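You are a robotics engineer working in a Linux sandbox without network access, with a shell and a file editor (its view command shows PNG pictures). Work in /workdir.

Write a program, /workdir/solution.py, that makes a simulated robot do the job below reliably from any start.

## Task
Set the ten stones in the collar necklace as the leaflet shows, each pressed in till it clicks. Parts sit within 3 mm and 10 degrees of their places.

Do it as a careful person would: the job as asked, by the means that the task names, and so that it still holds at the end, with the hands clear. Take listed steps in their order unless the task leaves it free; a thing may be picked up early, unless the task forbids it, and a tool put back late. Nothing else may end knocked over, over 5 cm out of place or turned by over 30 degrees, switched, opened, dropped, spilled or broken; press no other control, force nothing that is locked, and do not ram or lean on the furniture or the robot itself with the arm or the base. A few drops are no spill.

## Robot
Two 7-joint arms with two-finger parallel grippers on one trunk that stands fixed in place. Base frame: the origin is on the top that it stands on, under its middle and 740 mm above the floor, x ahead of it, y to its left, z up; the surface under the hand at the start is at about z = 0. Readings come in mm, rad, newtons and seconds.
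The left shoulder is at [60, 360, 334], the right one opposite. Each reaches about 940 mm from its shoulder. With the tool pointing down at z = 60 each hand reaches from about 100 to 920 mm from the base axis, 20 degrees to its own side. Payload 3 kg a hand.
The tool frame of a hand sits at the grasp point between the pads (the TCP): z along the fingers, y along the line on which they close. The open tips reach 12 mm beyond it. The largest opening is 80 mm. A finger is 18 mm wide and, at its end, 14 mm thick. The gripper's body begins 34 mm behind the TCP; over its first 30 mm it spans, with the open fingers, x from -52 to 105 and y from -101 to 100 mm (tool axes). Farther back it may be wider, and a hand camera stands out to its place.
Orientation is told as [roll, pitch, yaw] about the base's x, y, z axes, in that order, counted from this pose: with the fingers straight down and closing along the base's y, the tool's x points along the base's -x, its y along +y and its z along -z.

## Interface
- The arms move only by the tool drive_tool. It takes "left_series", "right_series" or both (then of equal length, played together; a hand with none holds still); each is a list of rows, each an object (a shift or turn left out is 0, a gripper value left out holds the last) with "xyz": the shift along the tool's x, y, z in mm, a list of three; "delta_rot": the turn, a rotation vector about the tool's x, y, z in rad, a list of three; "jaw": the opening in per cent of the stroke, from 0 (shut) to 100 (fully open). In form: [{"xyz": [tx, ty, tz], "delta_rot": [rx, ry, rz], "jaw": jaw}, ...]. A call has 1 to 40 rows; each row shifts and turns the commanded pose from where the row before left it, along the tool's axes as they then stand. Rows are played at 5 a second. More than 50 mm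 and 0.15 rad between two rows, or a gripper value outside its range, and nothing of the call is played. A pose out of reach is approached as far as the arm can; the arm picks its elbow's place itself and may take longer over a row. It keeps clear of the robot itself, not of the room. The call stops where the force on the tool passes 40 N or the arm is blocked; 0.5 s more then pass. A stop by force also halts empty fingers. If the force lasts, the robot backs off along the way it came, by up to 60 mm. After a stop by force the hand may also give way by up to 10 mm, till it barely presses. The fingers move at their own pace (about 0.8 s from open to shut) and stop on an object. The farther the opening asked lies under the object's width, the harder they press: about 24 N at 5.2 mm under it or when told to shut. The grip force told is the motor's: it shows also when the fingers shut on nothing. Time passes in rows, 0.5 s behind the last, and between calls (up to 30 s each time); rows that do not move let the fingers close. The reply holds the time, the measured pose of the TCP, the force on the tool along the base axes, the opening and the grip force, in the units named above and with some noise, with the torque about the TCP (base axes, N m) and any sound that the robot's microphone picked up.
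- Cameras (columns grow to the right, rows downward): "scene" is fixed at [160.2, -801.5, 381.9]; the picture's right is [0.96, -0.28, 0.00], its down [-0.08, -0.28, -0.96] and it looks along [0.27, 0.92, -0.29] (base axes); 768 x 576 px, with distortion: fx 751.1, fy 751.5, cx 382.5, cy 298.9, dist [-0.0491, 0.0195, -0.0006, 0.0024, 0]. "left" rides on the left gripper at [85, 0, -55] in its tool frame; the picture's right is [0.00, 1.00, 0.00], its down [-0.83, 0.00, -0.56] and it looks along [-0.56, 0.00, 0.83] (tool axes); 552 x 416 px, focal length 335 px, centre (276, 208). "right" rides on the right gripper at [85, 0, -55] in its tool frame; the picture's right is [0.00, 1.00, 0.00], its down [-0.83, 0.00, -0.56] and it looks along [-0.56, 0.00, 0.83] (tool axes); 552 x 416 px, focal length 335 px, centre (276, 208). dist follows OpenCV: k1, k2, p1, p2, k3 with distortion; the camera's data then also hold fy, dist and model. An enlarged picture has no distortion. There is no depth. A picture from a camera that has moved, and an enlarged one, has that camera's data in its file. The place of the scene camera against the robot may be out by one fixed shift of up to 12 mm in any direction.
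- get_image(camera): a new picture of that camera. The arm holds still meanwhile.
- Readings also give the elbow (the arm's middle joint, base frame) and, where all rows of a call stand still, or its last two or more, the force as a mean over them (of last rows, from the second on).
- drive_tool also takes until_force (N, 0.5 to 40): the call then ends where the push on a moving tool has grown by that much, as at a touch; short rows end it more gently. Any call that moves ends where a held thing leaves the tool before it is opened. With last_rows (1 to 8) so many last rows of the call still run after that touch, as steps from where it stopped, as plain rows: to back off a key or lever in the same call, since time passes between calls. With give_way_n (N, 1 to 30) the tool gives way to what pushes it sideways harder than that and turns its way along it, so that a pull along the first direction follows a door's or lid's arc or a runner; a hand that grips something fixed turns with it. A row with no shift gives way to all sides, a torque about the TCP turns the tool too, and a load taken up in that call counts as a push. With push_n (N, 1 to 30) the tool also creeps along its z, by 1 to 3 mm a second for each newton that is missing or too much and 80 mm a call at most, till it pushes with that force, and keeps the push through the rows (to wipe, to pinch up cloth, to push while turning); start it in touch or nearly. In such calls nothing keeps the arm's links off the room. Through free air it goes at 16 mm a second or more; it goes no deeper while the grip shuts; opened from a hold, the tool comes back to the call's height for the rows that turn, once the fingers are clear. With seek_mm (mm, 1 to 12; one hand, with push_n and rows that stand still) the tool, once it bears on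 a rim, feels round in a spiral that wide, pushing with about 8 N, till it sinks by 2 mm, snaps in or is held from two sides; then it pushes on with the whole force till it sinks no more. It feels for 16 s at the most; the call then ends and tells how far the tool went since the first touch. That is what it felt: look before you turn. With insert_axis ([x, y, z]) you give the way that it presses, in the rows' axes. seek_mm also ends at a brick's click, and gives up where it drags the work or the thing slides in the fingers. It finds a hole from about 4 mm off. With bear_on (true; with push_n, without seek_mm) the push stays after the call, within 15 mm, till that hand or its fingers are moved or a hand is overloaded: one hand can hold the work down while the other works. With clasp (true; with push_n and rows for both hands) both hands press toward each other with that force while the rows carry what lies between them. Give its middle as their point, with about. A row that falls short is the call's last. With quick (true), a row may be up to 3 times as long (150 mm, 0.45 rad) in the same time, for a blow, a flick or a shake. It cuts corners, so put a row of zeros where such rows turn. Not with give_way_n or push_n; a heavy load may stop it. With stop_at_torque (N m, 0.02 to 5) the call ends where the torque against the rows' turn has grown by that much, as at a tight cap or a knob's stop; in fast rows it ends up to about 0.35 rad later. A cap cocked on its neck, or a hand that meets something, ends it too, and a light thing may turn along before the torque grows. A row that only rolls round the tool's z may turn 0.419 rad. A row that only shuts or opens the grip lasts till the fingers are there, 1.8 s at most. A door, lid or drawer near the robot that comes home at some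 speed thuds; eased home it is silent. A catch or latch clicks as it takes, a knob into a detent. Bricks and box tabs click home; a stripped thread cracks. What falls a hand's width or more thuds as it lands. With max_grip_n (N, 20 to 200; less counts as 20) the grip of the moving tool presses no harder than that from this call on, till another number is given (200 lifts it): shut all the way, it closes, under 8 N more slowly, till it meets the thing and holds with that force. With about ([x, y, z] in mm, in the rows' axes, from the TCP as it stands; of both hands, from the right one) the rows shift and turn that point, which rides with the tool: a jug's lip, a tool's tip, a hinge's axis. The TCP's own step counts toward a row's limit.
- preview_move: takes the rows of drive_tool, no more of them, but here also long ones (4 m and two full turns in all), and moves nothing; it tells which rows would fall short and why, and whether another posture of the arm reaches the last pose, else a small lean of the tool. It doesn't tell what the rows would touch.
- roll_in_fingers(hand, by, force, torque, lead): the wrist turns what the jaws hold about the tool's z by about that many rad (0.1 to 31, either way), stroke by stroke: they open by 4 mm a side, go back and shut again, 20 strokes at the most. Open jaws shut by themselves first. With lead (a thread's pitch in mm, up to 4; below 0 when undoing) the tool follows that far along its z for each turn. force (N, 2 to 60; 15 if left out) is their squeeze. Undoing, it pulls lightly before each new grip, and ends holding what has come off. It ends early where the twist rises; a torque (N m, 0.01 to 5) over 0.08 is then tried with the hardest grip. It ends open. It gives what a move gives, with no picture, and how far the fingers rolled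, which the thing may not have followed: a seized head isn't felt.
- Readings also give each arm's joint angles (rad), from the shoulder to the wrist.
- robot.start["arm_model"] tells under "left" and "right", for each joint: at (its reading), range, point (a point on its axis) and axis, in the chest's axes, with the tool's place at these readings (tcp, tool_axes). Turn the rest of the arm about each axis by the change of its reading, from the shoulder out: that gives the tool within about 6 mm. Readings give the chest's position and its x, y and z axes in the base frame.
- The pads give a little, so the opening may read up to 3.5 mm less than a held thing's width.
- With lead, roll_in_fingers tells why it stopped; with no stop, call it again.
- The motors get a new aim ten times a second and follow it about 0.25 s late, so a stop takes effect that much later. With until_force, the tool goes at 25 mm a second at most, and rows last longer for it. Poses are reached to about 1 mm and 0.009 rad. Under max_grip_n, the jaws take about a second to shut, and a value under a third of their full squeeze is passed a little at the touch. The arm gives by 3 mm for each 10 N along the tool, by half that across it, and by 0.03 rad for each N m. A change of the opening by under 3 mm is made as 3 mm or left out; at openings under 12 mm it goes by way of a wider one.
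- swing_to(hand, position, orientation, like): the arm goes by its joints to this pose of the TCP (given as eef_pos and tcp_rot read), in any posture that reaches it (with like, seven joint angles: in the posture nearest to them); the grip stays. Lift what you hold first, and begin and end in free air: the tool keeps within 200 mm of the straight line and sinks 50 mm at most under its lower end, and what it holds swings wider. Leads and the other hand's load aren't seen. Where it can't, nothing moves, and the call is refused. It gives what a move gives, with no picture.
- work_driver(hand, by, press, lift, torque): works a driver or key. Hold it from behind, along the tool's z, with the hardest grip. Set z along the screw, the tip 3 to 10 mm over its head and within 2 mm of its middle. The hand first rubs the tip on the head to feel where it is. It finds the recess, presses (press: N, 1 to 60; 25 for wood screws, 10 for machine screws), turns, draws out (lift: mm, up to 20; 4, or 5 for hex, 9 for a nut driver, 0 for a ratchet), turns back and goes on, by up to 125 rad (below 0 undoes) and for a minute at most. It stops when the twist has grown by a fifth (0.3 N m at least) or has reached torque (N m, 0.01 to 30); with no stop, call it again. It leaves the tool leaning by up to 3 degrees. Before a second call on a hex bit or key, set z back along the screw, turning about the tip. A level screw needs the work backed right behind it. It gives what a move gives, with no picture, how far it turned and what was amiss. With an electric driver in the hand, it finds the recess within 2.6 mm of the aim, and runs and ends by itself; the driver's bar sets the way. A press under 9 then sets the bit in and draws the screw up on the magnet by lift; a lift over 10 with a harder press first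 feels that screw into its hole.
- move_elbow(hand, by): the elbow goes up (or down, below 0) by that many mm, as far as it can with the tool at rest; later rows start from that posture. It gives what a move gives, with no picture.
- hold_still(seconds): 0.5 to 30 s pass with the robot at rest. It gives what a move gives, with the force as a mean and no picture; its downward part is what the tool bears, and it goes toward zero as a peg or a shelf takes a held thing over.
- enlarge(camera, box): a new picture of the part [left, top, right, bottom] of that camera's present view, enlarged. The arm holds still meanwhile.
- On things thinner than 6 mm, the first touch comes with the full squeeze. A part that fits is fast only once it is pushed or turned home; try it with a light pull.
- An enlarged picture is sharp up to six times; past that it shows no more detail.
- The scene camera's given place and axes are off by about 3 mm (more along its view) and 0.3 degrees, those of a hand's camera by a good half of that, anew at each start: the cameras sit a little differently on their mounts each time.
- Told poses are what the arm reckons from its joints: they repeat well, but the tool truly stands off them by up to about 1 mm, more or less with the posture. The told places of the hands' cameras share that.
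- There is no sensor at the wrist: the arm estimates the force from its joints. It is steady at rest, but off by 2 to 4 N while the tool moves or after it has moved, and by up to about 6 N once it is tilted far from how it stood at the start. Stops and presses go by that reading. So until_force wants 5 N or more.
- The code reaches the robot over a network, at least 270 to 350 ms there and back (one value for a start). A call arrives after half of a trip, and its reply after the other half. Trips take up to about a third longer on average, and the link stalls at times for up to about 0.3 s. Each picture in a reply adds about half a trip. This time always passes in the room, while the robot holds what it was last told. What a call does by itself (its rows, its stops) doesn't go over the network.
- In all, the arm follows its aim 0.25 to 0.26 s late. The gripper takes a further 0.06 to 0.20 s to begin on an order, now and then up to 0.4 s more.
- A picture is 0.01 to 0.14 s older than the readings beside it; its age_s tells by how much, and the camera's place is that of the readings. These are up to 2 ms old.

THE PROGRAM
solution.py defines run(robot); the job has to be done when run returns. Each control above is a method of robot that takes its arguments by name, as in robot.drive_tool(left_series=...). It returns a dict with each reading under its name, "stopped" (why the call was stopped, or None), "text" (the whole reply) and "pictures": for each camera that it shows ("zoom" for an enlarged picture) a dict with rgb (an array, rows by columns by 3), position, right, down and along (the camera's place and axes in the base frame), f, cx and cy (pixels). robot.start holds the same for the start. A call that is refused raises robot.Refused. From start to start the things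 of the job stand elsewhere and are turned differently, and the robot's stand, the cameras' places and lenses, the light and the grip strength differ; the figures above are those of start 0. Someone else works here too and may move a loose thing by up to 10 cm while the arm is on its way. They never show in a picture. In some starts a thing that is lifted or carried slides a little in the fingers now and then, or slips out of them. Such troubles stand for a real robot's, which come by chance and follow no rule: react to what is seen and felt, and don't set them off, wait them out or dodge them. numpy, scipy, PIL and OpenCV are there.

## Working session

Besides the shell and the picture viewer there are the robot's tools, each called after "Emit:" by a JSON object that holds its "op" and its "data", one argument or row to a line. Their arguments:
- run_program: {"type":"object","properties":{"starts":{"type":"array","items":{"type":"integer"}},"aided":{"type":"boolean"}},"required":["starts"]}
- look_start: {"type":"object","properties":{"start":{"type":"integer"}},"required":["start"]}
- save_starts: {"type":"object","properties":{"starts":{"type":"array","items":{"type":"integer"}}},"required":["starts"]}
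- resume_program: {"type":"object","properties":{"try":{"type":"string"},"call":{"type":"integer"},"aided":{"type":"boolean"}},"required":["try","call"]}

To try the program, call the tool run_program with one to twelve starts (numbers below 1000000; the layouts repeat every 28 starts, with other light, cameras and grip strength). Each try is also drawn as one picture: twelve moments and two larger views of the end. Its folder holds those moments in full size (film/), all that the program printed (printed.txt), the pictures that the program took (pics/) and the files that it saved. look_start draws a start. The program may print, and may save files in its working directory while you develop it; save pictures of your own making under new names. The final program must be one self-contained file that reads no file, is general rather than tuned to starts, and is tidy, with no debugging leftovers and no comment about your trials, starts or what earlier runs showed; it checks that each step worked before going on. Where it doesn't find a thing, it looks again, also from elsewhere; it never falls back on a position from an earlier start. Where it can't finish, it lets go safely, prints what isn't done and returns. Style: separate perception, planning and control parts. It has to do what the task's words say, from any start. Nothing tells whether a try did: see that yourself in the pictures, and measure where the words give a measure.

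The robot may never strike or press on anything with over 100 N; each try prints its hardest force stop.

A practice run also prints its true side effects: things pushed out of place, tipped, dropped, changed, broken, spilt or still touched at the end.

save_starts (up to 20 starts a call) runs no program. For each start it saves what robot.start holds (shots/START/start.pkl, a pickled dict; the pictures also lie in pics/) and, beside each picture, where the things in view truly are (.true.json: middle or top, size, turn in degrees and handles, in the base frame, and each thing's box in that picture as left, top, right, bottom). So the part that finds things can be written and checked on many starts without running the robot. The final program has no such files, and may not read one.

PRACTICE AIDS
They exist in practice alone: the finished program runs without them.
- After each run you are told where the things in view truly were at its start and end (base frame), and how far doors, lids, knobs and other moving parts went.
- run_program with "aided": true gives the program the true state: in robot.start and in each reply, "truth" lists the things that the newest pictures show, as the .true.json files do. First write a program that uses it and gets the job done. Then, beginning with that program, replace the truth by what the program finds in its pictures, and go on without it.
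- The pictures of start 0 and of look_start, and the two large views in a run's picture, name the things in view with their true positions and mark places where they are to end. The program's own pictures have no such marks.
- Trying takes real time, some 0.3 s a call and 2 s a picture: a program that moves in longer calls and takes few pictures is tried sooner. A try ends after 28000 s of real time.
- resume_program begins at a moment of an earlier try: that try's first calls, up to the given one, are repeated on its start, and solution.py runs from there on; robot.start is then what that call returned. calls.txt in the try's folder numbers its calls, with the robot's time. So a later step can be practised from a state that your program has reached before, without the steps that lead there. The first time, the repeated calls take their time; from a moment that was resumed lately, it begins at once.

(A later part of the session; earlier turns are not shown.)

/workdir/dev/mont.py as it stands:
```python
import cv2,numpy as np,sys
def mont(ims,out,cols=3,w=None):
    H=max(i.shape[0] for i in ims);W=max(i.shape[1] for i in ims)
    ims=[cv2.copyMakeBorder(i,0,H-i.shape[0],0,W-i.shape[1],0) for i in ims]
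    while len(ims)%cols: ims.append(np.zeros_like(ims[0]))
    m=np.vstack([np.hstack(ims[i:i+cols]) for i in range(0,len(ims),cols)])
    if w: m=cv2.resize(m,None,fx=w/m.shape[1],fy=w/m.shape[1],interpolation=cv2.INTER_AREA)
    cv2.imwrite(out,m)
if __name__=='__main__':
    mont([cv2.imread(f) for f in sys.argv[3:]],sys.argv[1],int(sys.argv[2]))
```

```bash
cd /workdir && cat src/c_stones.py
```

```text
# ======================================================================================
# Perception: the stones
# ======================================================================================

SUPPORT_DIRECTIONS = heading(np.arange(48) * np.pi / 24)


def colour_mask(view, colour):
    """Which pixels have a stone's colour, judged by the ratios of red and blue to green."""
    red, blue = view.log[..., 0] - view.log[..., 1], view.log[..., 2] - view.log[..., 1]
    mask = {"green": lambda: (red < -0.22) & (blue < 0.1),
            "blue": lambda: (blue > 0.27) & (red < 0.12),
            "purple": lambda: (blue > 0.2) & (red > 0.15) & (blue > 0.65 * red),
            "pink": lambda: (red + blue > 0.36) & (red > 0.2) & (red < 1.15) & (blue > -0.08) & (blue < 0.8 * red),
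            "red": lambda: (red > 0.5) & (red + blue > 0.45) & (blue < 0.3 * red),
            "yellow": lambda: (blue < -0.95) & (red < 0.45)}[colour]()
    return cv2.morphologyEx(mask.astype(np.uint8), cv2.MORPH_OPEN, np.ones((3, 3), np.uint8))


def colour_patches(view, colour, z, strict=False):
    """Stone-sized patches of a colour: their places on the level z, and their outlines.

    Gold in the shade passes for yellow, unless the search is strict.
    """
    mask = colour_mask(view, colour)
    patches = []
    for contour in cv2.findContours(mask, cv2.RETR_EXTERNAL, cv2.CHAIN_APPROX_NONE)[0]:
        hull = cv2.convexHull(contour)
        pixel, radius = cv2.minEnclosingCircle(hull)
        place = view.on_level(np.add(pixel, 0.5), z)
        scale = view.scale_at(place)
        if not (4 < (radius + 0.5) / scale < 21 and cv2.contourArea(hull) / scale ** 2 > 35):
            continue
        red, green, blue = view.log[cv2.drawContours(np.zeros_like(mask), [hull], 0, 1, -1) > 0].T
        if colour in ("red", "pink") and (np.percentile(red - green, 75) > 1.0) != (colour == "red"):
            continue
        if colour == "yellow" and strict and np.percentile(blue - green, 10) > -1.65:
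            continue
        patches.append((place, hull[:, 0] + 0.5))
    return patches


def nearest_patch(view, colour, place, within, strict=False):
    patches = [patch for patch in colour_patches(view, colour, place[2], strict) if distance(patch[0], place) < within]
    return min(patches, key=lambda patch: distance(patch[0], place), default=None)


def sightings(view, colour, level_at):
    """The places where a view shows something like a stone of that colour, on the pad or beside it."""
    places = []
    for on_pad_level, _ in colour_patches(view, colour, PAD_TOP + STONE_GIRDLE, strict=True):
        pixel = view.project(on_pad_level)
        places.append(view.on_level(pixel, level_at(on_pad_level) + STONE_GIRDLE))
    return places


class Outline:
    """A coloured patch in a view, kept as how far it reaches in each direction."""

    def __init__(self, view, corners):
        self.view = view
        self.reaches = (corners @ SUPPORT_DIRECTIONS.T).max(0) + 0.5
        self.centre = 2 * (self.reaches[:, None] * SUPPORT_DIRECTIONS).mean(0)

    def misses(self, cut, pose):
        """By how many mm a gem would reach beyond the patch, in each direction where that would show."""
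        view, gem = self.view, cut.gem
        to_camera = inverse(view.pose) @ pose
        lit = gem.equations @ np.r_[inverse(to_camera)[:3, 3], 1]
        lit[gem.equations[:, 2] < -0.99] = -np.inf
        corners = transform(to_camera, gem.points[np.unique(gem.simplices[lit >= min(lit.max(), 0)])])
        reaches = view.pixels(corners) @ SUPPORT_DIRECTIONS.T
        misses = (reaches.max(0) - self.reaches) / view.scale_at(pose[:3, 3])
        return np.where(view.shows(corners)[reaches.argmax(0)], misses, np.minimum(misses, 0))


def fit_outlines(outlines, cut, guess, spread):
    """Fit the coloured part of a stone to outlines. Gives its frame and the mean miss in mm."""
    spread = np.asarray(spread, float)

    def misses(change):
        pose = nudged(guess, change * spread)
        return np.concatenate([outline.misses(cut, pose) for outline in outlines])

    def residuals(change):
        miss = misses(change) / 0.3
        return np.r_[miss / (1 + miss ** 2) ** 0.25, change]

    change = least_squares(residuals, np.zeros(6), method="lm", max_nfev=150).x
    return nudged(guess, change * spread), np.abs(misses(change)).mean()


def spun(pose, cut):
    """A stone's frame turned about its own axis to some yaws that look different."""
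    count = max(8 // cut.symmetry, 2)
    return [pose @ frame(cut.middle, (0, 0, yaw)) @ frame(-cut.middle)
            for yaw in np.arange(count) * 2 * np.pi / cut.symmetry / count]


class StoneEdges:
    """The edges of a stone above some height that show from an eye: its outline and its rings."""

    def __init__(self, cut, above):
        self.cut, self.above = cut, above

    def __call__(self, eye, window):
        cut, body = self.cut, self.cut.body
        facing = body.equations @ np.r_[eye, 1] > 0
        faces, corners = np.nonzero(facing[:, None] & ~facing[body.neighbors])
        pieces = [body.points[np.array([body.simplices[faces, (corners + k) % 3] for k in (1, 2)])]]
        sides, to_eye = unit(np.roll(cut.outline, -1, 0) - cut.outline), unit(eye[:2] - cut.outline)
        front = to_eye[:, 0] * sides[:, 1] - to_eye[:, 1] * sides[:, 0] > 0.3
        for ring in [cut.seam, cut.girdle] + [cut.foot] * int(eye[2] < 0):
            pieces.append(np.stack([ring, np.roll(ring, -1, 0)])[:, front])
        if window < 0.5 and eye[2] > STONE_TOP:
            pieces.append(np.stack([cut.table, np.roll(cut.table, -1, 0)]))
        points, directions = edge_samples(*np.concatenate(pieces, 1), 0.8)
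        return points[points[:, 2] > self.above], directions[points[:, 2] > self.above]


def fit_stone_edges(views, cut, pose, spread, above=0.0, windows=(1.2, 0.8, 0.5, 0.3, 0.25)):
    """Refine a stone's frame on its edges. Gives the frame and the share of edges that were found."""
    change, share = fit_edges(views, lambda change, view: inverse(view.pose) @ nudged(pose, change),
                              StoneEdges(cut, above), spread, windows)
    return nudged(pose, change), share


def measure_standing(view, colour, place, level):
    """The stone of that colour that stands upright near a place on the given level; or None."""
    cut = CUTS[colour]
    patch = nearest_patch(view, colour, np.r_[place[:2], level + STONE_GIRDLE], 22)
    if patch is None:
        return None
    outlines, upright = [Outline(view, patch[1])], frame(np.r_[patch[0][:2] - cut.middle[:2], level])
    rough, miss = min((fit_outlines(outlines, cut, guess, [10, 10, 0.3, 0.005, 0.005, 2])
                       for guess in spun(upright, cut)), key=lambda fit: fit[1])
    pose, share = fit_stone_edges([view], cut, rough, [1.5, 1.5, 0.1, 0.005, 0.005, 0.15])
    note("standing", colour, pose[:3, 3].round(1), np.degrees(yaw_of(pose)).round(1), round(miss, 2), round(share, 2))
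    if share > 0.55 and miss < 1.2 or share > 0.3 and miss < 0.25:
        return Stone(colour, flat_frame(*pose[:2, 3], level, yaw_of(pose)))
    return None


def meeting_point(outlines, near):
    """The point that the middles of patches in several views show, drawn a little toward a guess."""
    normal, target = 0.01 * np.eye(3), 0.01 * near
    for outline in outlines:
        eye = outline.view.pose[:3, 3]
        ray = unit(outline.view.on_level(outline.centre, 0) - eye)
        across = np.eye(3) - np.outer(ray, ray)
        normal, target = normal + across, target + across @ eye
    return np.linalg.solve(normal, target)


def measure_fallen(views, colour, place):
    """The frame of a stone that lies in any way near a place, from several close views; or None."""
    cut = CUTS[colour]
    patches = [(view, nearest_patch(view, colour, place, 20)) for view in views]
    outlines = [Outline(view, patch[1]) for view, patch in patches if patch is not None]
    if not outlines:
        return None
    centre, gem_middle = meeting_point(outlines, place), np.r_[cut.middle[:2], 10.0]
    guesses = []
    for tilt, count in [(0, 1), (0.5, 6), (1.0, 10), (np.pi / 2, 16), (2.3, 6), (np.pi, 1)]:
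        for axis in heading(np.arange(count) * 2 * np.pi / count):
            guesses += spun(frame(centre, np.r_[tilt * axis, 0]) @ frame(-gem_middle), cut)

    def shape_miss(pose):
        misses = np.array([outline.misses(cut, pose) for outline in outlines])
        shifts = misses @ SUPPORT_DIRECTIONS * 2 / len(SUPPORT_DIRECTIONS)
        return np.abs(misses - shifts @ SUPPORT_DIRECTIONS.T).mean()

    fits = []
    for guess in sorted(guesses, key=shape_miss)[:16]:
        rough, _ = fit_outlines(outlines, cut, guess, [3, 3, 3, 0.15, 0.15, 0.15])
        fits.append(fit_stone_edges(views, cut, rough, [2, 2, 2, 0.2, 0.2, 0.2], windows=(2, 1.4, 1, 0.7, 0.5, 0.4)))
    pose, share = max(fits, key=lambda fit: fit[1])
    note("fallen", colour, len(outlines), transform(pose, cut.middle).round(1), "tilt", np.degrees(tilt_of(pose)).round(), np.round([fit[1] for fit in fits], 2))
    return pose if share > 0.45 else None


def still_lies(view, stone):
    """A fallen stone's frame, refined, if a close view shows it where it was; or None."""
    pose, share = fit_stone_edges([view], stone.cut, stone.pose, [1.5, 1.5, 0.2, 0.03, 0.03, 0.05])
    note("still lies", (pose - stone.pose)[:3, 3].round(1), round(share, 2))
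    return pose if share > 0.3 else None


def measure_held(view, colour, expected, resting):
    """The frame of the stone between the fingers; or None if it does not show clearly.

    One picture tells little of the distance, so the expected height counts for more as long as the
    stone rests on the bench or has not moved in the picture.
    """
    cut, spread = CUTS[colour], [1.5, 1.5, 1.5, 0.05, 0.05, 0.15]
    middle = transform(expected, cut.middle)
    pose, share = fit_stone_edges([view], cut, expected, spread)
    if share < 0.75:
        patch = nearest_patch(view, colour, middle, 20)
        guesses = [expected @ frame(step) for step in 2.5 * np.vstack([np.eye(3), -np.eye(3)])]
        if patch is not None:
            guesses += [fit_outlines([Outline(view, patch[1])], cut, guess, [3, 3, 1.5, 0.15, 0.15, 0.3])[0]
                        for guess in spun(expected, cut)]
        pose, share = max([(pose, share)] + [fit_stone_edges([view], cut, guess, spread) for guess in guesses],
                          key=lambda fit: fit[1])
    shift, ray = transform(pose, cut.middle) - middle, unit(middle - view.pose[:3, 3])
    note("held", colour, shift.round(2), "across", np.linalg.norm(np.cross(shift, ray)).round(2), np.degrees(turn_between(expected, pose)).round(1), round(share, 2))
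    if resting or np.linalg.norm(np.cross(shift, ray)) < 0.7:
        pose = frame(-0.65 * shift[2] * ray / min(ray[2], -0.3)) @ pose
    return pose if share > 0.5 else None


def is_seated(view, bezel, collar):
    """Whether a close view shows the right stone sitting level in a bezel."""
    seat = collar @ bezel.seat
    pose, share = fit_stone_edges([view], bezel.cut, seat, [0.7, 0.7, 0.7, 0.03, 0.03, 0.1], above=STONE_SEAM - 0.1)
    pixels = view.project(transform(seat, np.vstack([bezel.cut.girdle, bezel.cut.table])))
    gem = cv2.fillConvexPoly(np.zeros(view.size[::-1], np.uint8), cv2.convexHull(pixels.astype(np.int32)), 1)
    coloured = colour_mask(view, bezel.colour)[gem > 0].sum() / max(gem.sum(), 1)
    note("seated", bezel, (pose - seat)[:3, 3].round(2), np.degrees(turn_between(seat, pose)).round(1), round(share, 2), round(coloured, 2))
    return (coloured > 0.4 and share > 0.5 and np.linalg.norm((pose - seat)[:3, 3]) < 2.5
            and np.linalg.norm(turn_between(seat, pose)[:2]) < 0.1)
```

```bash
cd /workdir && cat src/d_plan.py
```

```text
# ======================================================================================
# Planning: reach and clearance
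# ======================================================================================

SIDES = {"left": 1, "right": -1}
SHOULDERS = {"left": (60.0, 360.0), "right": (60.0, -360.0)}
WRIST_RANGE = (-3.55, 1.98)
TRAVEL_LEVEL, HIGH_LEVEL = 72.0, 330.0


def wrist_angle(hand, station):
    """About where the last joint stands at a station."""
    x, y = station[:2] - SHOULDERS[hand]
    return SIDES[hand] * (station[5] - np.arctan2(y, x))


def wound(hand, pose):
    """The station of a frame with the winding that suits the wrist, or None if none does."""
    station = frame_station(pose, 0.0)
    angle = wrist_angle(hand, station)
    middle = np.mean(WRIST_RANGE)
    station[5] += SIDES[hand] * (middle + wrapped(angle - middle) - angle)
    return station if WRIST_RANGE[0] < wrist_angle(hand, station) < WRIST_RANGE[1] else None


class Kinematics:
    """An arm's joints, from the robot's own model of them."""

    def __init__(self, start, hand):
        model = start["arm_model"][hand]
        self.hand = hand
        self.chest = frame(start["chest position"], np.transpose(start["chest axes"]))
        self.readings, self.ranges = np.array(model["at"]), np.array(model["range"])
        self.points, self.axes = np.array(model["point"]), unit(np.array(model["axis"]))
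        self.tool = frame(model["tcp"], Rotation.from_matrix(np.transpose(model["tool_axes"])).as_matrix())

    def forward(self, joints):
        """The tool's frame, and a point and the direction of each joint's axis."""
        turns = Rotation.from_rotvec(self.axes * (joints - self.readings)[:, None]).as_matrix()
        link, points, axes = self.chest, [], []
        for point, axis, turn in zip(self.points, self.axes, turns):
            points.append(transform(link, point))
            axes.append(link[:3, :3] @ axis)
            link = link @ frame(point - turn @ point, turn)
        return link @ self.tool, np.array(points), np.array(axes)

    def posture(self, station):
        """The joint angles for a station with the elbow upright, or None if it is out of reach."""
        goal, wrist = station_frame(station), wrist_angle(self.hand, station)
        joints = np.array([wrist - SIDES[self.hand] * station[5], 0, 0, 2.4, 0, 0.8, wrist])
        free = [0, 1, 3, 4, 5, 6]
        for _ in range(25):
            tool, points, axes = self.forward(joints)
            miss = np.r_[(goal - tool)[:3, 3] / 300, tool[:3, :3] @ turn_between(tool, goal)]
            if np.linalg.norm(miss) < 1e-3:
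                within = (joints > self.ranges[:, 0] + 0.05) & (joints < self.ranges[:, 1] - 0.05)
                return joints if within.all() else None
            slopes = np.hstack([np.cross(axes, tool[:3, 3] - points) / 300, axes])[free].T
            step = np.linalg.solve(slopes.T @ slopes + 1e-4 * np.eye(6), slopes.T @ miss)
            joints[free] += step * min(1, 0.5 / np.abs(step).max())
        return None


def box_points(x0, x1, y0, y1, z0, z1, spacing=15.0):
    axes = [np.linspace(low, high, int(abs(high - low) / spacing) + 2)
            for low, high in ((x0, x1), (y0, y1), (z0, z1))]
    return np.stack(np.meshgrid(*axes), -1).reshape(-1, 3)


HAND_BODY = np.vstack([box_points(-52, 35, -101, 101, -34, -110), box_points(35, 105, -25, 25, -34, -75),
                       box_points(-62, 62, -62, 62, -110, -260)])
FINGER_SPAN = box_points(-FINGER_WIDTH / 2, FINGER_WIDTH / 2, -35, 35, -34, FINGER_TIP)
# The robot keeps these balls on a hand (x, y, z, radius) off its column and its arms' feet (x, y, radius).
HAND_BALLS = np.array([[0, 0, -50, 52], [0, 0, -200, 52], [80, 0, -55, 29]]
                      + [[0, y, -50, 32] for y in (-72, -40, 40, 72)])
POSTS = np.array([[0, 0, 32], [*SHOULDERS["left"], 102], [*SHOULDERS["right"], 102]])


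@lru_cache(maxsize=200)
def finger_points(opening, closing_to):
    """Points all over the room that the fingertips take as they close."""
    half = box_points(-FINGER_WIDTH / 2, FINGER_WIDTH / 2, closing_to / 2, opening / 2 + FINGER_THICKNESS,
                      FINGER_TIP - 8, FINGER_TIP, spacing=4.0)
    return np.vstack([half, half * [1, -1, 1]])


def robot_gap(station):
    """How far a hand stays off the robot's own column and feet."""
    balls = transform(station_frame(station), HAND_BALLS[:, :3])
    return (np.linalg.norm(balls[:, None, :2] - POSTS[:, :2], axis=-1) - HAND_BALLS[:, 3:] - POSTS[:, 2]).min()


def prism_gap(points, polygon, top):
    """About how far points stay off an upright, convex prism."""
    sides = unit(np.roll(polygon, -1, 0) - polygon)
    offsets = points[:, None, :2] - polygon
    outside = (offsets[..., 0] * sides[:, 1] - offsets[..., 1] * sides[:, 0]).max(1)
    return np.maximum(outside, points[:, 2] - top).min()


def steps_between(start, end, longest_shift, largest_turn):
    count = int(np.ceil(max(np.linalg.norm((end - start)[:3]) / longest_shift,
                            np.linalg.norm((end - start)[3:]) / largest_turn, 1)))
    return [start + (end - start) * (k + 1) / count for k in range(count)]


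class Bench:
    """What is known of the bench, and how far a hand stays off it."""

    def __init__(self, collar, leaflet):
        self.collar, self.leaflet = collar, leaflet
        self.loose, self.filled = [], []

    @property
    def spots(self):
        """Level places on the pad inside the neck, its middle first."""
        return transform(self.collar, at_height([[-12, 0], [22, 0], [-12, 32], [-12, -32], [-42, 0]], PAD_TOP))

    @property
    def empty(self):
        return [bezel for bezel in BEZELS if bezel not in self.filled]

    def stones(self, colour):
        return [stone for stone in self.loose if stone.colour == colour]

    def lacks(self, colour):
        """Whether more stones of a colour are needed than have been found."""
        return sum(bezel.colour == colour for bezel in self.empty) > len(self.stones(colour))

    def record(self, stone):
        """Note a stone, in place of what was thought to lie there."""
        self.loose = [other for other in self.loose if distance(other.middle, stone.middle) > 14] + [stone]

    def level_at(self, place):
        x, y, _ = transform(inverse(self.collar), np.r_[place[:2], 0])
        return PLATE_TOP if on_plate(x, y) else PAD_TOP if on_pad(x, y) else 0.0

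    def is_news(self, colour, place):
        """Whether a sighting is on this job's part of the bench, and not a known stone or a picture."""
        behind, sideways, _ = transform(inverse(self.leaflet), place)
        if behind > 120 or abs(place[1]) > 500 or (behind > 0 and abs(sideways) < LEAFLET_WIDTH / 2 + behind):
            return False
        known = self.loose + [Stone(bezel.colour, self.collar @ bezel.seat) for bezel in self.filled]
        return all(distance(place, stone.middle) > (15 if stone.colour == colour else 10) for stone in known)

    def leaflet_gap(self, points, width=LEAFLET_WIDTH):
        behind, sideways, up = transform(inverse(self.leaflet), points).T
        off_face = up * np.cos(LEAFLET_SLOPE) - behind * np.sin(LEAFLET_SLOPE)
        return np.max([off_face, up - LEAFLET_HEIGHT, np.abs(sideways) - width / 2 - 15], 0).min()

    def floor_gap(self, points):
        """How far points stay off the bench's top, the pad, the plate and the bezels' rims."""
        points = transform(inverse(self.collar), points)
        gaps = [points[:, 2].min(), prism_gap(points, PAD, PAD_TOP)]
        if gaps[1] < 25:
            gaps += [prism_gap(points, bezel.outline(BEZEL_OUTSIDE), BEZEL_RIM) for bezel in BEZELS]
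            gaps.append((points[on_plate(*points[:, :2].T), 2] - PLATE_TOP).min(initial=np.inf))
        return min(gaps)

    def fixture_gap(self, points):
        """How far points stay off the pad's sides, its brackets and clamps, and the stones that are set."""
        points = transform(inverse(self.collar), points)
        prisms = [(PAD, PAD_TOP - 8), (BAND_ENDS, 30.0)] + [(bracket, 9.0) for bracket in PAD_BRACKETS]
        prisms += [(clamp, 36.0) for clamp in CLAMPS]
        prisms += [(bezel.outline(0), BEZEL_FLOOR + STONE_TOP) for bezel in self.filled]
        return min(prism_gap(points, *prism) for prism in prisms)

    def stone_gap(self, points, but=None):
        gaps = [np.inf]
        for stone in self.loose:
            if stone is not but and np.linalg.norm(points - stone.middle, axis=1).min() < 40:
                corners = stone.corners
                gaps.append(prism_gap(points, corners[ConvexHull(corners[:, :2]).vertices, :2], corners[:, 2].max()))
        return min(gaps)

    def body_gap(self, station):
        """How far the hand, but for its fingertips, stays off everything."""
        pose = station_frame(station)
        body = transform(pose, HAND_BODY)
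        low = body[body[:, 2] < 60]
        gaps = [robot_gap(station), self.leaflet_gap(body), self.leaflet_gap(transform(pose, FINGER_SPAN))]
        if len(low) and min(gaps) > 0:
            gaps += [self.fixture_gap(low), self.floor_gap(low), self.stone_gap(low)]
        return min(gaps)

    def back_row_gap(self, station):
        """How far the hand stays in front of the row that the leaflet and the stock stand in."""
        return self.leaflet_gap(transform(station_frame(station), HAND_BODY), width=np.inf)

    def finger_gap(self, station, opening, closing_to, but=None):
        """How far the fingertips stay off the things beside them; below 0 if they would touch down."""
        points = transform(station_frame(station), finger_points(opening, closing_to))
        if self.floor_gap(points) < 0.4:
            return -1.0
        return min(self.fixture_gap(points), self.stone_gap(points, but), self.leaflet_gap(points))

    def is_clear(self, path):
        """Whether the hand's body stays off everything along a list of stations."""
        least = min(self.body_gap(path[0]) - 0.5, 2)
        return all(self.body_gap(station) > least for start, end in zip(path, path[1:])
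                   for station in steps_between(start, end, 25, 0.15))


def routes(start, end, hub):
    """Ways from one station to another: up, across and down; straight, or turning over the hub."""
    for least in (TRAVEL_LEVEL, 170.0):
        leave, arrive = at_level(start, max(start[2], least)), at_level(end, max(end[2], least))
        yield [start, leave, arrive, end]
        yield [start, leave, np.r_[hub[:2], leave[2:]], np.r_[hub[:2], arrive[2:]], arrive, end]


def viewing_station(target, yaw, reach):
    """The station with the fingers down at which the camera looks at a target from so far."""
    pose = station_frame([0, 0, 0, 0, 0, yaw])
    return np.r_[target - transform(pose @ CAMERA_IN_TOOL, [0, 0, reach]), 0, 0, yaw]


def awkwardness(hand, station):
    """A cost for a hand that is wound up, far over on the other side, or close to its own shoulder."""
    return (0.4 * abs(wrist_angle(hand, station) + 0.2) + max(-SIDES[hand] * station[1], 0) / 120
            + max(320 - distance(station, SHOULDERS[hand]), 0) / 25)


# ======================================================================================
# Planning: grips, settings and releases
# ======================================================================================

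WALL_MIDDLE, GRIP_HEIGHT = 7.0, 18.8
GRIP_TURNS = np.radians(np.arange(0, 360, 7.5))
# How far a hand can pitch, either way, with its fingertips on a level top.
PITCH_RANGES = [(-0.45, 0.78), (-0.36, 0.65), (-0.2, 0.4), (0.0, 0.0)]


@dataclass(frozen=True)
class Style:
    """A way to take a stone: the hand's pitch, and where the stone's middle is along the tool's x and y.

    A high grip leaves the foot free for setting; a low one only fetches the stone to the neck.
    """
    pitch: float = 0.0
    along: float = 0.0
    side: float = 0.0
    high: bool = False


SETTING_STYLE = Style(high=True)
FETCHING_STYLES = [Style(pitch, along, side) for pitch in (0.0, -0.18, -0.35, -0.42, 0.25, 0.5, 0.75)
                   for along in (0, -4, 4) for side in (0, -13, 13, -24, 24)]


@dataclass
class Grip:
    """A hand's way to take one stone, with its yaw counted from the stone's bearing."""
    hand: str
    turn: float
    style: Style
    station: np.ndarray
    opening: float
    width: float
    cost: float


def contacts(stone, turn):
    """For a hand with that yaw from the stone's bearing: the point between the fingers' contacts, the
    stone's width there and how far the contacts are from facing each other. None if they miss its walls."""
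    closing = np.r_[heading(stone.bearing + turn + np.pi / 2), 0] @ stone.pose[:3, :3]
    if abs(closing[2]) > 0.27:
        return None
    sideways = unit(closing[:2])
    lengthways = np.array([sideways[1], -sideways[0]])
    along, across = stone.cut.outline @ lengthways, stone.cut.outline @ sideways
    first, second = along[across > across.max() - 0.3], along[across < across.min() + 0.3]
    skew = max(first.min() - second.max(), second.min() - first.max(), 0) + 20 * abs(closing[2])
    middle = (lengthways * (first.mean() + second.mean()) + sideways * (across.max() + across.min())) / 2
    return transform(stone.pose, np.r_[middle, WALL_MIDDLE]), np.ptp(across), skew


def lean_along(axis, yaw):
    """The pitch of a hand with that yaw whose fingers lie along an axis."""
    return np.arctan2(axis[:2] @ heading(yaw), axis[2])


def best_pitch(lean, pitch_range):
    """The pitch that brings a stone with that lean in the fingers most upright, and the tilt that is left."""
    return min(((pitch, abs(wrapped(lean + pitch))) for pitch in (np.clip(-lean, *pitch_range), *pitch_range)),
               key=lambda option: option[1])


def style_cost(style, lean):
    """A cost for taking a stone that leans so, along the hand, in that style."""
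    _, tilt_left = best_pitch(wrapped(lean - style.pitch), PITCH_RANGES[0])
    return 8 * tilt_left + 4 * abs(style.pitch - 0.3 * np.sin(lean)) + 0.2 * abs(style.along) + 0.12 * abs(style.side)


def make_grip(bench, stone, hand, turn, style):
    """That grip on a stone, or None if there is no room for it."""
    touch = contacts(stone, turn)
    if touch is None:
        return None
    centre, width, skew = touch
    pose = station_frame(pitched(np.zeros(3), stone.bearing + turn, style.pitch))
    pose[:3, 3] = centre - transform(pose, [style.along, style.side, GRIP_HEIGHT - WALL_MIDDLE if style.high else 6])
    station = wound(hand, pose)
    if station is None or robot_gap(station) < 3:
        return None
    span, closing_to = round(width + 2 * abs(style.side)), 0 if style.side else round(width)
    if not style.high:
        tips = transform(pose, finger_points(span + 6, closing_to))
        lift = next((lift for lift in np.arange(0, 5.5, 0.5) if bench.floor_gap(tips + [0, 0, lift]) >= 2), None)
        if lift is None:
            return None
        station = raised(station, lift)
    extra = next((extra for extra in (14, 10, 6) if span + extra <= FULL_OPENING
                  and bench.finger_gap(station, span + extra, closing_to, stone) > 1 + extra / 5), None)
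    body_room = 0 if extra is None else bench.body_gap(station)
    if body_room < 3:
        return None
    cost = 0.5 * skew + 0.15 * (width - 17) + 0.2 * (14 - extra) + awkwardness(hand, station)
    cost += 0.2 * max(15 - min(body_room, bench.back_row_gap(station)), 0)
    return Grip(hand, turn, style, station, span + extra, width, cost)


def plan_settings(bench, hand, seats, in_tool, width):
    """Stations that bring a held stone into one of its seats, with their costs, best first."""
    options = []
    for seat in seats:
        station = wound(hand, seat @ inverse(in_tool))
        if station is None:
            continue
        room = bench.finger_gap(station, round(width + 5), round(width))
        if room > 0.8 and bench.body_gap(station) > 5:
            options.append((0.5 * abs(station[5] + 0.4 * SIDES[hand]) + 0.4 * max(5 - room, 0), station))
    return sorted(options, key=lambda option: option[0])


def setting_grips(bench, stone, bezel):
    """High grips with which a standing stone can go straight into its bezel, best first."""
    grips, known_settings = [], {}
    for turn, hand in product(GRIP_TURNS, SIDES):
        grip = make_grip(bench, stone, hand, turn, SETTING_STYLE) if contacts(stone, turn)[2] < 5 else None
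        if grip is None:
            continue
        key = hand, round(wrapped(turn + 0.01, 2 * np.pi / stone.cut.symmetry), 3)
        if key not in known_settings:
            in_tool = inverse(station_frame(grip.station)) @ stone.pose
            known_settings[key] = plan_settings(bench, hand, bezel.seats(bench.collar), in_tool, grip.width)
        if known_settings[key]:
            grip.cost += known_settings[key][0][0]
            grips.append(grip)
    return sorted(grips, key=lambda grip: grip.cost)


def fetching_grips(bench, stone):
    """Low grips that bring a stone out of a tight place or a tilt, about the best first."""
    options = []
    for turn in GRIP_TURNS:
        touch, lean = contacts(stone, turn), lean_along(stone.pose[:3, 2], stone.bearing + turn)
        if touch is not None:
            options += [(style_cost(style, lean), 0.4 * touch[2], turn, style) for style in FETCHING_STYLES]
    batch = []
    for cost, _, turn, style in sorted(options, key=lambda option: option[0] + option[1]):
        for grip in filter(None, (make_grip(bench, stone, hand, turn, style) for hand in SIDES)):
            batch.append(replace(grip, cost=grip.cost + cost))
        if len(batch) >= 30:
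            yield from sorted(batch, key=lambda grip: grip.cost)
            batch = []
    yield from sorted(batch, key=lambda grip: grip.cost)


def plan_grips(bench, stone, bezel):
    """Ways to take a stone for a bezel, best first."""
    if stone.stands:
        yield from setting_grips(bench, stone, bezel)
    yield from fetching_grips(bench, stone)


def plan_releases(bench, hand, held, width, near_yaw):
    """Stations that put a held stone down inside the neck, as upright as can be; best first."""
    lean = lean_along(FINGERS_DOWN @ held.pose[:3, 2], 0.0)
    yaws = sorted(np.radians(np.arange(-180, 180, 22.5)), key=lambda yaw: abs(yaw - 0.5 * near_yaw))
    tips = finger_points(round(width + 7), round(width))
    for pitch, spot, yaw in product(dict.fromkeys(best_pitch(lean, limits)[0] for limits in PITCH_RANGES),
                                    bench.spots, yaws):
        pose = station_frame(pitched(np.zeros(3), yaw, pitch))
        lowest = min(transform(pose, held.corners)[:, 2].min(), transform(pose, tips)[:, 2].min() - 1.5)
        pose[:3, 3] = spot - np.r_[transform(pose, held.middle)[:2], lowest]
        station = wound(hand, pose)
        if (station is not None and bench.body_gap(station) > 2.5
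                and bench.finger_gap(station, round(width + 7), 0) > 4):
            yield station
```

```bash
cd /workdir && cat src/e_arm.py && cat dev/rec.py && cat dev/viz.py
```

```text
# ======================================================================================
# Control: one arm
# ======================================================================================

ROWS_PER_CALL = 40
STILL = {"xyz": [0, 0, 0]}


def rows_along(path, longest_shift, largest_turn):
    """The rows of drive_tool for a list of stations."""
    stations = path[:1]
    for start, end in zip(path, path[1:]):
        if not np.allclose(start, end):
            stations += steps_between(start, end, longest_shift, largest_turn)
    poses = [station_frame(station) for station in stations]
    return [{"xyz": (inverse(before) @ after)[:3, 3].tolist(), "delta_rot": turn_between(before, after).tolist()}
            for before, after in zip(poses, poses[1:])]


def with_opening(rows, opening):
    """The rows, at least one, with the fingers told to go to that opening if one is given."""
    rows = rows or [STILL]
    return rows if opening is None else [{**rows[0], "jaw": 100 * opening / FULL_OPENING}] + rows[1:]


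class Arm:
    """Moves one hand, keeps track of its commanded station and takes its pictures.

    collar is the collar's frame as this hand sees it; held is a stone with its pose in the tool's frame.
    """

    def __init__(self, robot, hand):
        self.robot, self.hand = robot, hand
        self.reading = robot.start
        self.station = frame_station(self.pose, 0.0)
        self.kinematics = Kinematics(robot.start, hand)
        self.mount = np.eye(4)
        self.collar = None
        self.held = None
        self.sounds = ""

    @property
    def pose(self):
        turn = Rotation.from_euler("xyz", self.reading[f"{self.hand}_tcp_rot"]).as_matrix() @ FINGERS_DOWN
        return frame(self.reading[f"{self.hand}_eef_pos"], turn)

    @property
    def gap(self):
        return self.reading[f"{self.hand}_finger_gap"]

    @property
    def joints(self):
        return np.array(self.reading[f"{self.hand}_joint angles"])

    @property
    def lag(self):
        """How far the hand stands off its commanded station."""
        return frame_station(self.pose, self.station[5]) - self.station

    @property
    def heard_click(self):
        return "snap" in self.sounds or "click" in self.sounds

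    @property
    def is_there(self):
        return np.linalg.norm(self.lag[:3]) < 3 and np.linalg.norm(self.lag[3:]) < 0.03

    def can_follow(self, path, opening=None):
        rows = with_opening(rows_along(path, 150, 0.6), opening)
        try:
            return "fall short" not in self.robot.preview_move(**{f"{self.hand}_series": rows})["text"]
        except self.robot.Refused:
            return False

    def play(self, rows, **options):
        """Play rows. Gives whether all of them ran; if not, the hand's station is where it stands."""
        for first in range(0, len(rows), ROWS_PER_CALL):
            series = {f"{self.hand}_series": rows[first:first + ROWS_PER_CALL]}
            self.reading = self.robot.drive_tool(**series, **options)
            self.sounds += str(self.reading.get("heard", ""))
            if self.reading["stopped"]:
                self.station = frame_station(self.pose, self.wrist_yaw())
                return False
        return True

    def wrist_yaw(self):
        """The hand's yaw as its last joint tells it: rough, but with the right winding."""
        station = frame_station(self.pose, 0.0)
        return station[5] + SIDES[self.hand] * (self.joints[6] - wrist_angle(self.hand, station))

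    def take_posture(self, joints):
        """Keep the hand at its station and bring the joints near these angles, if the arm can."""
        turn = Rotation.from_matrix(station_frame(self.station)[:3, :3] @ FINGERS_DOWN)
        try:
            self.reading = self.robot.swing_to(hand=self.hand, position=self.station[:3].tolist(),
                                               orientation=turn.as_euler("xyz").tolist(), like=joints.tolist())
        except self.robot.Refused:
            note("swing refused")

    def straighten(self):
        """Bring the elbow upright again, in small swings; left to itself it wanders out to the side."""
        joints = self.joints
        upright = self.kinematics.posture(self.station) if abs(joints[2]) > 0.2 else None
        if upright is not None:
            for part in np.linspace(0, 1, int(np.abs(upright - joints).max() / 0.3) + 2)[1:]:
                self.take_posture(joints + part * (upright - joints))

    def follow(self, path, step=35.0, opening=None, **options):
        """Go through free air along stations, and check that the hand got there."""
        rows = with_opening(rows_along([self.station] + list(path), step, 0.14), opening)
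        self.station = path[-1].copy()
        if not (self.play(rows, **options) and (self.is_there or self.play([STILL] * 5))):
            raise Trouble(f"the {self.hand} hand {self.reading['stopped']}")
        if not self.is_there:
            note("lag", self.lag.round(3))
            self.station = frame_station(self.pose, self.wrist_yaw())
            self.take_posture(self.joints)
            raise Trouble(f"the {self.hand} hand did not get to its place")

    def settle(self, station, step=35.0):
        """Go to a near station, and take out what the hand then stands off it."""
        self.follow([station], step)
        if np.linalg.norm(self.lag[:3]) > 0.9:
            self.station = self.station + np.r_[self.lag[:3], 0, 0, 0]
            self.follow([station], step)

    def push_to(self, z, step=1.5):
        """Command a height that the hand may not reach; it then pushes like a spring.

        Gives how far it stays above that height.
        """
        target = at_level(self.station, z)
        rows = rows_along([self.station, target], step, 0.14) + [STILL]
        self.station = target
        self.play(rows)
        return self.pose[2, 3] - z

    def set_jaws(self, opening):
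        self.play(with_opening([STILL] * 4, opening))

    def view(self, picture):
        return View(picture, self.mount, self.gap, self.collar)

    def picture(self):
        return self.view(self.robot.get_image(camera=self.hand)["pictures"][self.hand])

    def close_up(self, point, width):
        """An enlarged picture that spans about width mm round a point."""
        full = self.robot.start["pictures"][self.hand]
        size = np.array(full["rgb"].shape[1::-1])
        x, y, depth = transform(inverse(self.pose @ CAMERA_IN_TOOL @ self.mount), point)
        half = np.clip(full["f"] * width / depth / size[0], 1 / 6, 1) * size / 2
        middle = np.clip([full["cx"], full["cy"]] + full["f"] * np.array([x, y]) / depth, half, size - half)
        box = np.round(np.r_[middle - half, middle + half]).astype(int).tolist()
        return self.view(self.robot.enlarge(camera=self.hand, box=box)["pictures"]["zoom"])


# ---- development only
import pickle as _pk, time as _time, traceback as _tb
_LOG=[];_T=[0,0]
def note(*a):
    print(f"[{_T[0]:3d} {_T[1]:5.0f}]",*a)
class _Rec:
    def __init__(s,r): s._r=r;s.start=r.start;s.Refused=r.Refused;s._last=r.start
    def __getattr__(s,n):
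        def f(**k):
            r=getattr(s._r,n)(**k)
            if n!='preview_move': _T[0]+=1
            if 't' in r: _T[1]=r['t'];s._last={a:b for a,b in r.items() if a!='pictures'}
            if r.get('stopped') or r.get('heard'): note('   >>',r.get('stopped') or '',r.get('heard',''))
            if n=='preview_move' and 'short' in r['text']: note('   pv',r['text'][10:110])
            for c,p in (r.get('pictures') or {}).items():
                _LOG.append(dict(n=_T[0],cam=k.get('camera'),pic={a:(b if a!='rgb' else cv2.imencode('.png',b)[1]) for a,b in p.items()},reading={a:b for a,b in s._last.items() if a not in('pictures','text')},truth=r.get('truth'),who=[f.name for f in _tb.extract_stack()][-5:-1]))
            return r
        return f
_CALLS=[]
_vi=View.__init__
def _vinit(s,*a): _vi(s,*a);s.idx=len(_LOG)-1
View.__init__=_vinit
def _wrap(name):
    fn=globals()[name]
    def g(*a,**k):
        out=fn(*a,**k)
        if name=='measure_fallen': _CALLS.append(dict(fn=name,pics=[v.idx for v in a[0]],poses=[v.pose for v in a[0]],gaps=[v.gap for v in a[0]],collars=[v.collar for v in a[0]],args=a[1:],out=out))
        elif isinstance(a[0],View): _CALLS.append(dict(fn=name,pic=a[0].idx,pose=a[0].pose,gap=a[0].gap,collar=a[0].collar,args=[x if isinstance(x,(str,float,int,list,tuple,np.ndarray)) and not(isinstance(x,list) and x and isinstance(x[0],Bezel)) else BEZELS.index(x) if isinstance(x,Bezel) else (x.colour,x.pose.copy()) if isinstance(x,Stone) else None for x in a[1:]],out=out.pose if isinstance(out,Stone) else out))
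        return out
    globals()[name]=g
for _n in ('measure_standing','measure_held','refit_collar','is_seated','still_lies','measure_fallen'):
    if _n in globals(): _wrap(_n)
_run=run
def run(robot):
    np.set_printoptions(suppress=True,linewidth=200)
    t0=_time.time();c0=_time.process_time()
    try: _run(_Rec(robot))
    except Exception: print(_tb.format_exc())
    finally:
        _pk.dump(dict(log=_LOG,calls=_CALLS),open('log.pkl','wb'))
        print('#'*1500,'real',round(_time.time()-t0),'cpu',round(_time.process_time()-c0))
import sys,pickle,cv2,numpy as np
sys.path.insert(0,'/workdir');sys.path.insert(0,'/workdir/dev')
import solution as S
from mont import mont
np.set_printoptions(suppress=True,linewidth=200,precision=3)
def bgr(pic):
    r=pic['rgb']
    if r.ndim<3: r=cv2.imdecode(r,cv2.IMREAD_COLOR)
    return np.ascontiguousarray(r[...,::-1])
def decode(pic):
    p=dict(pic)
    if p['rgb'].ndim<3: p['rgb']=cv2.imdecode(p['rgb'],cv2.IMREAD_COLOR)
    return p
def dots(im,px,col=(0,255,0),k=1,r=1):
    for u,v in px:
        if abs(u)<1e4 and abs(v)<1e4: cv2.circle(im,(int((u*k-.5)*16),int((v*k-.5)*16)),int(r*16),col,-1,cv2.LINE_AA,4)
    return im
def up(im,k): return cv2.resize(im,None,fx=k,fy=k,interpolation=cv2.INTER_CUBIC)
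def load(run,start="*"):
    import glob
    f=sorted(glob.glob(f'/workdir/runs/{int(run):03d}_start{start}/log.pkl'))[0]
    return pickle.load(open(f,'rb'))
def label(im,t,col=(255,255,255)):
    cv2.putText(im,t,(4,16),0,0.55,(0,0,0),3);cv2.putText(im,t,(4,16),0,0.55,col,1);return im
def view_of(D,c):
    v=S.View(decode(D['log'][c['pic']]['pic']),np.eye(4),c['gap'],c.get('collar'));v.pose=c['pose'];return v
def overlay(v,pic,cut,pose,k=2,win=.3):
    im=up(bgr(pic),k);T=S.inverse(v.pose)@pose
    pts,d=S.StoneEdges(cut,0)(S.inverse(T)[:3,3],win)
    dots(im,v.pixels(S.transform(T,pts)),k=k,r=1.5);m=S.match_edges(v,T,pts,d,win);dots(im,m[1],(0,0,255),k=k,r=1.5);return im
```

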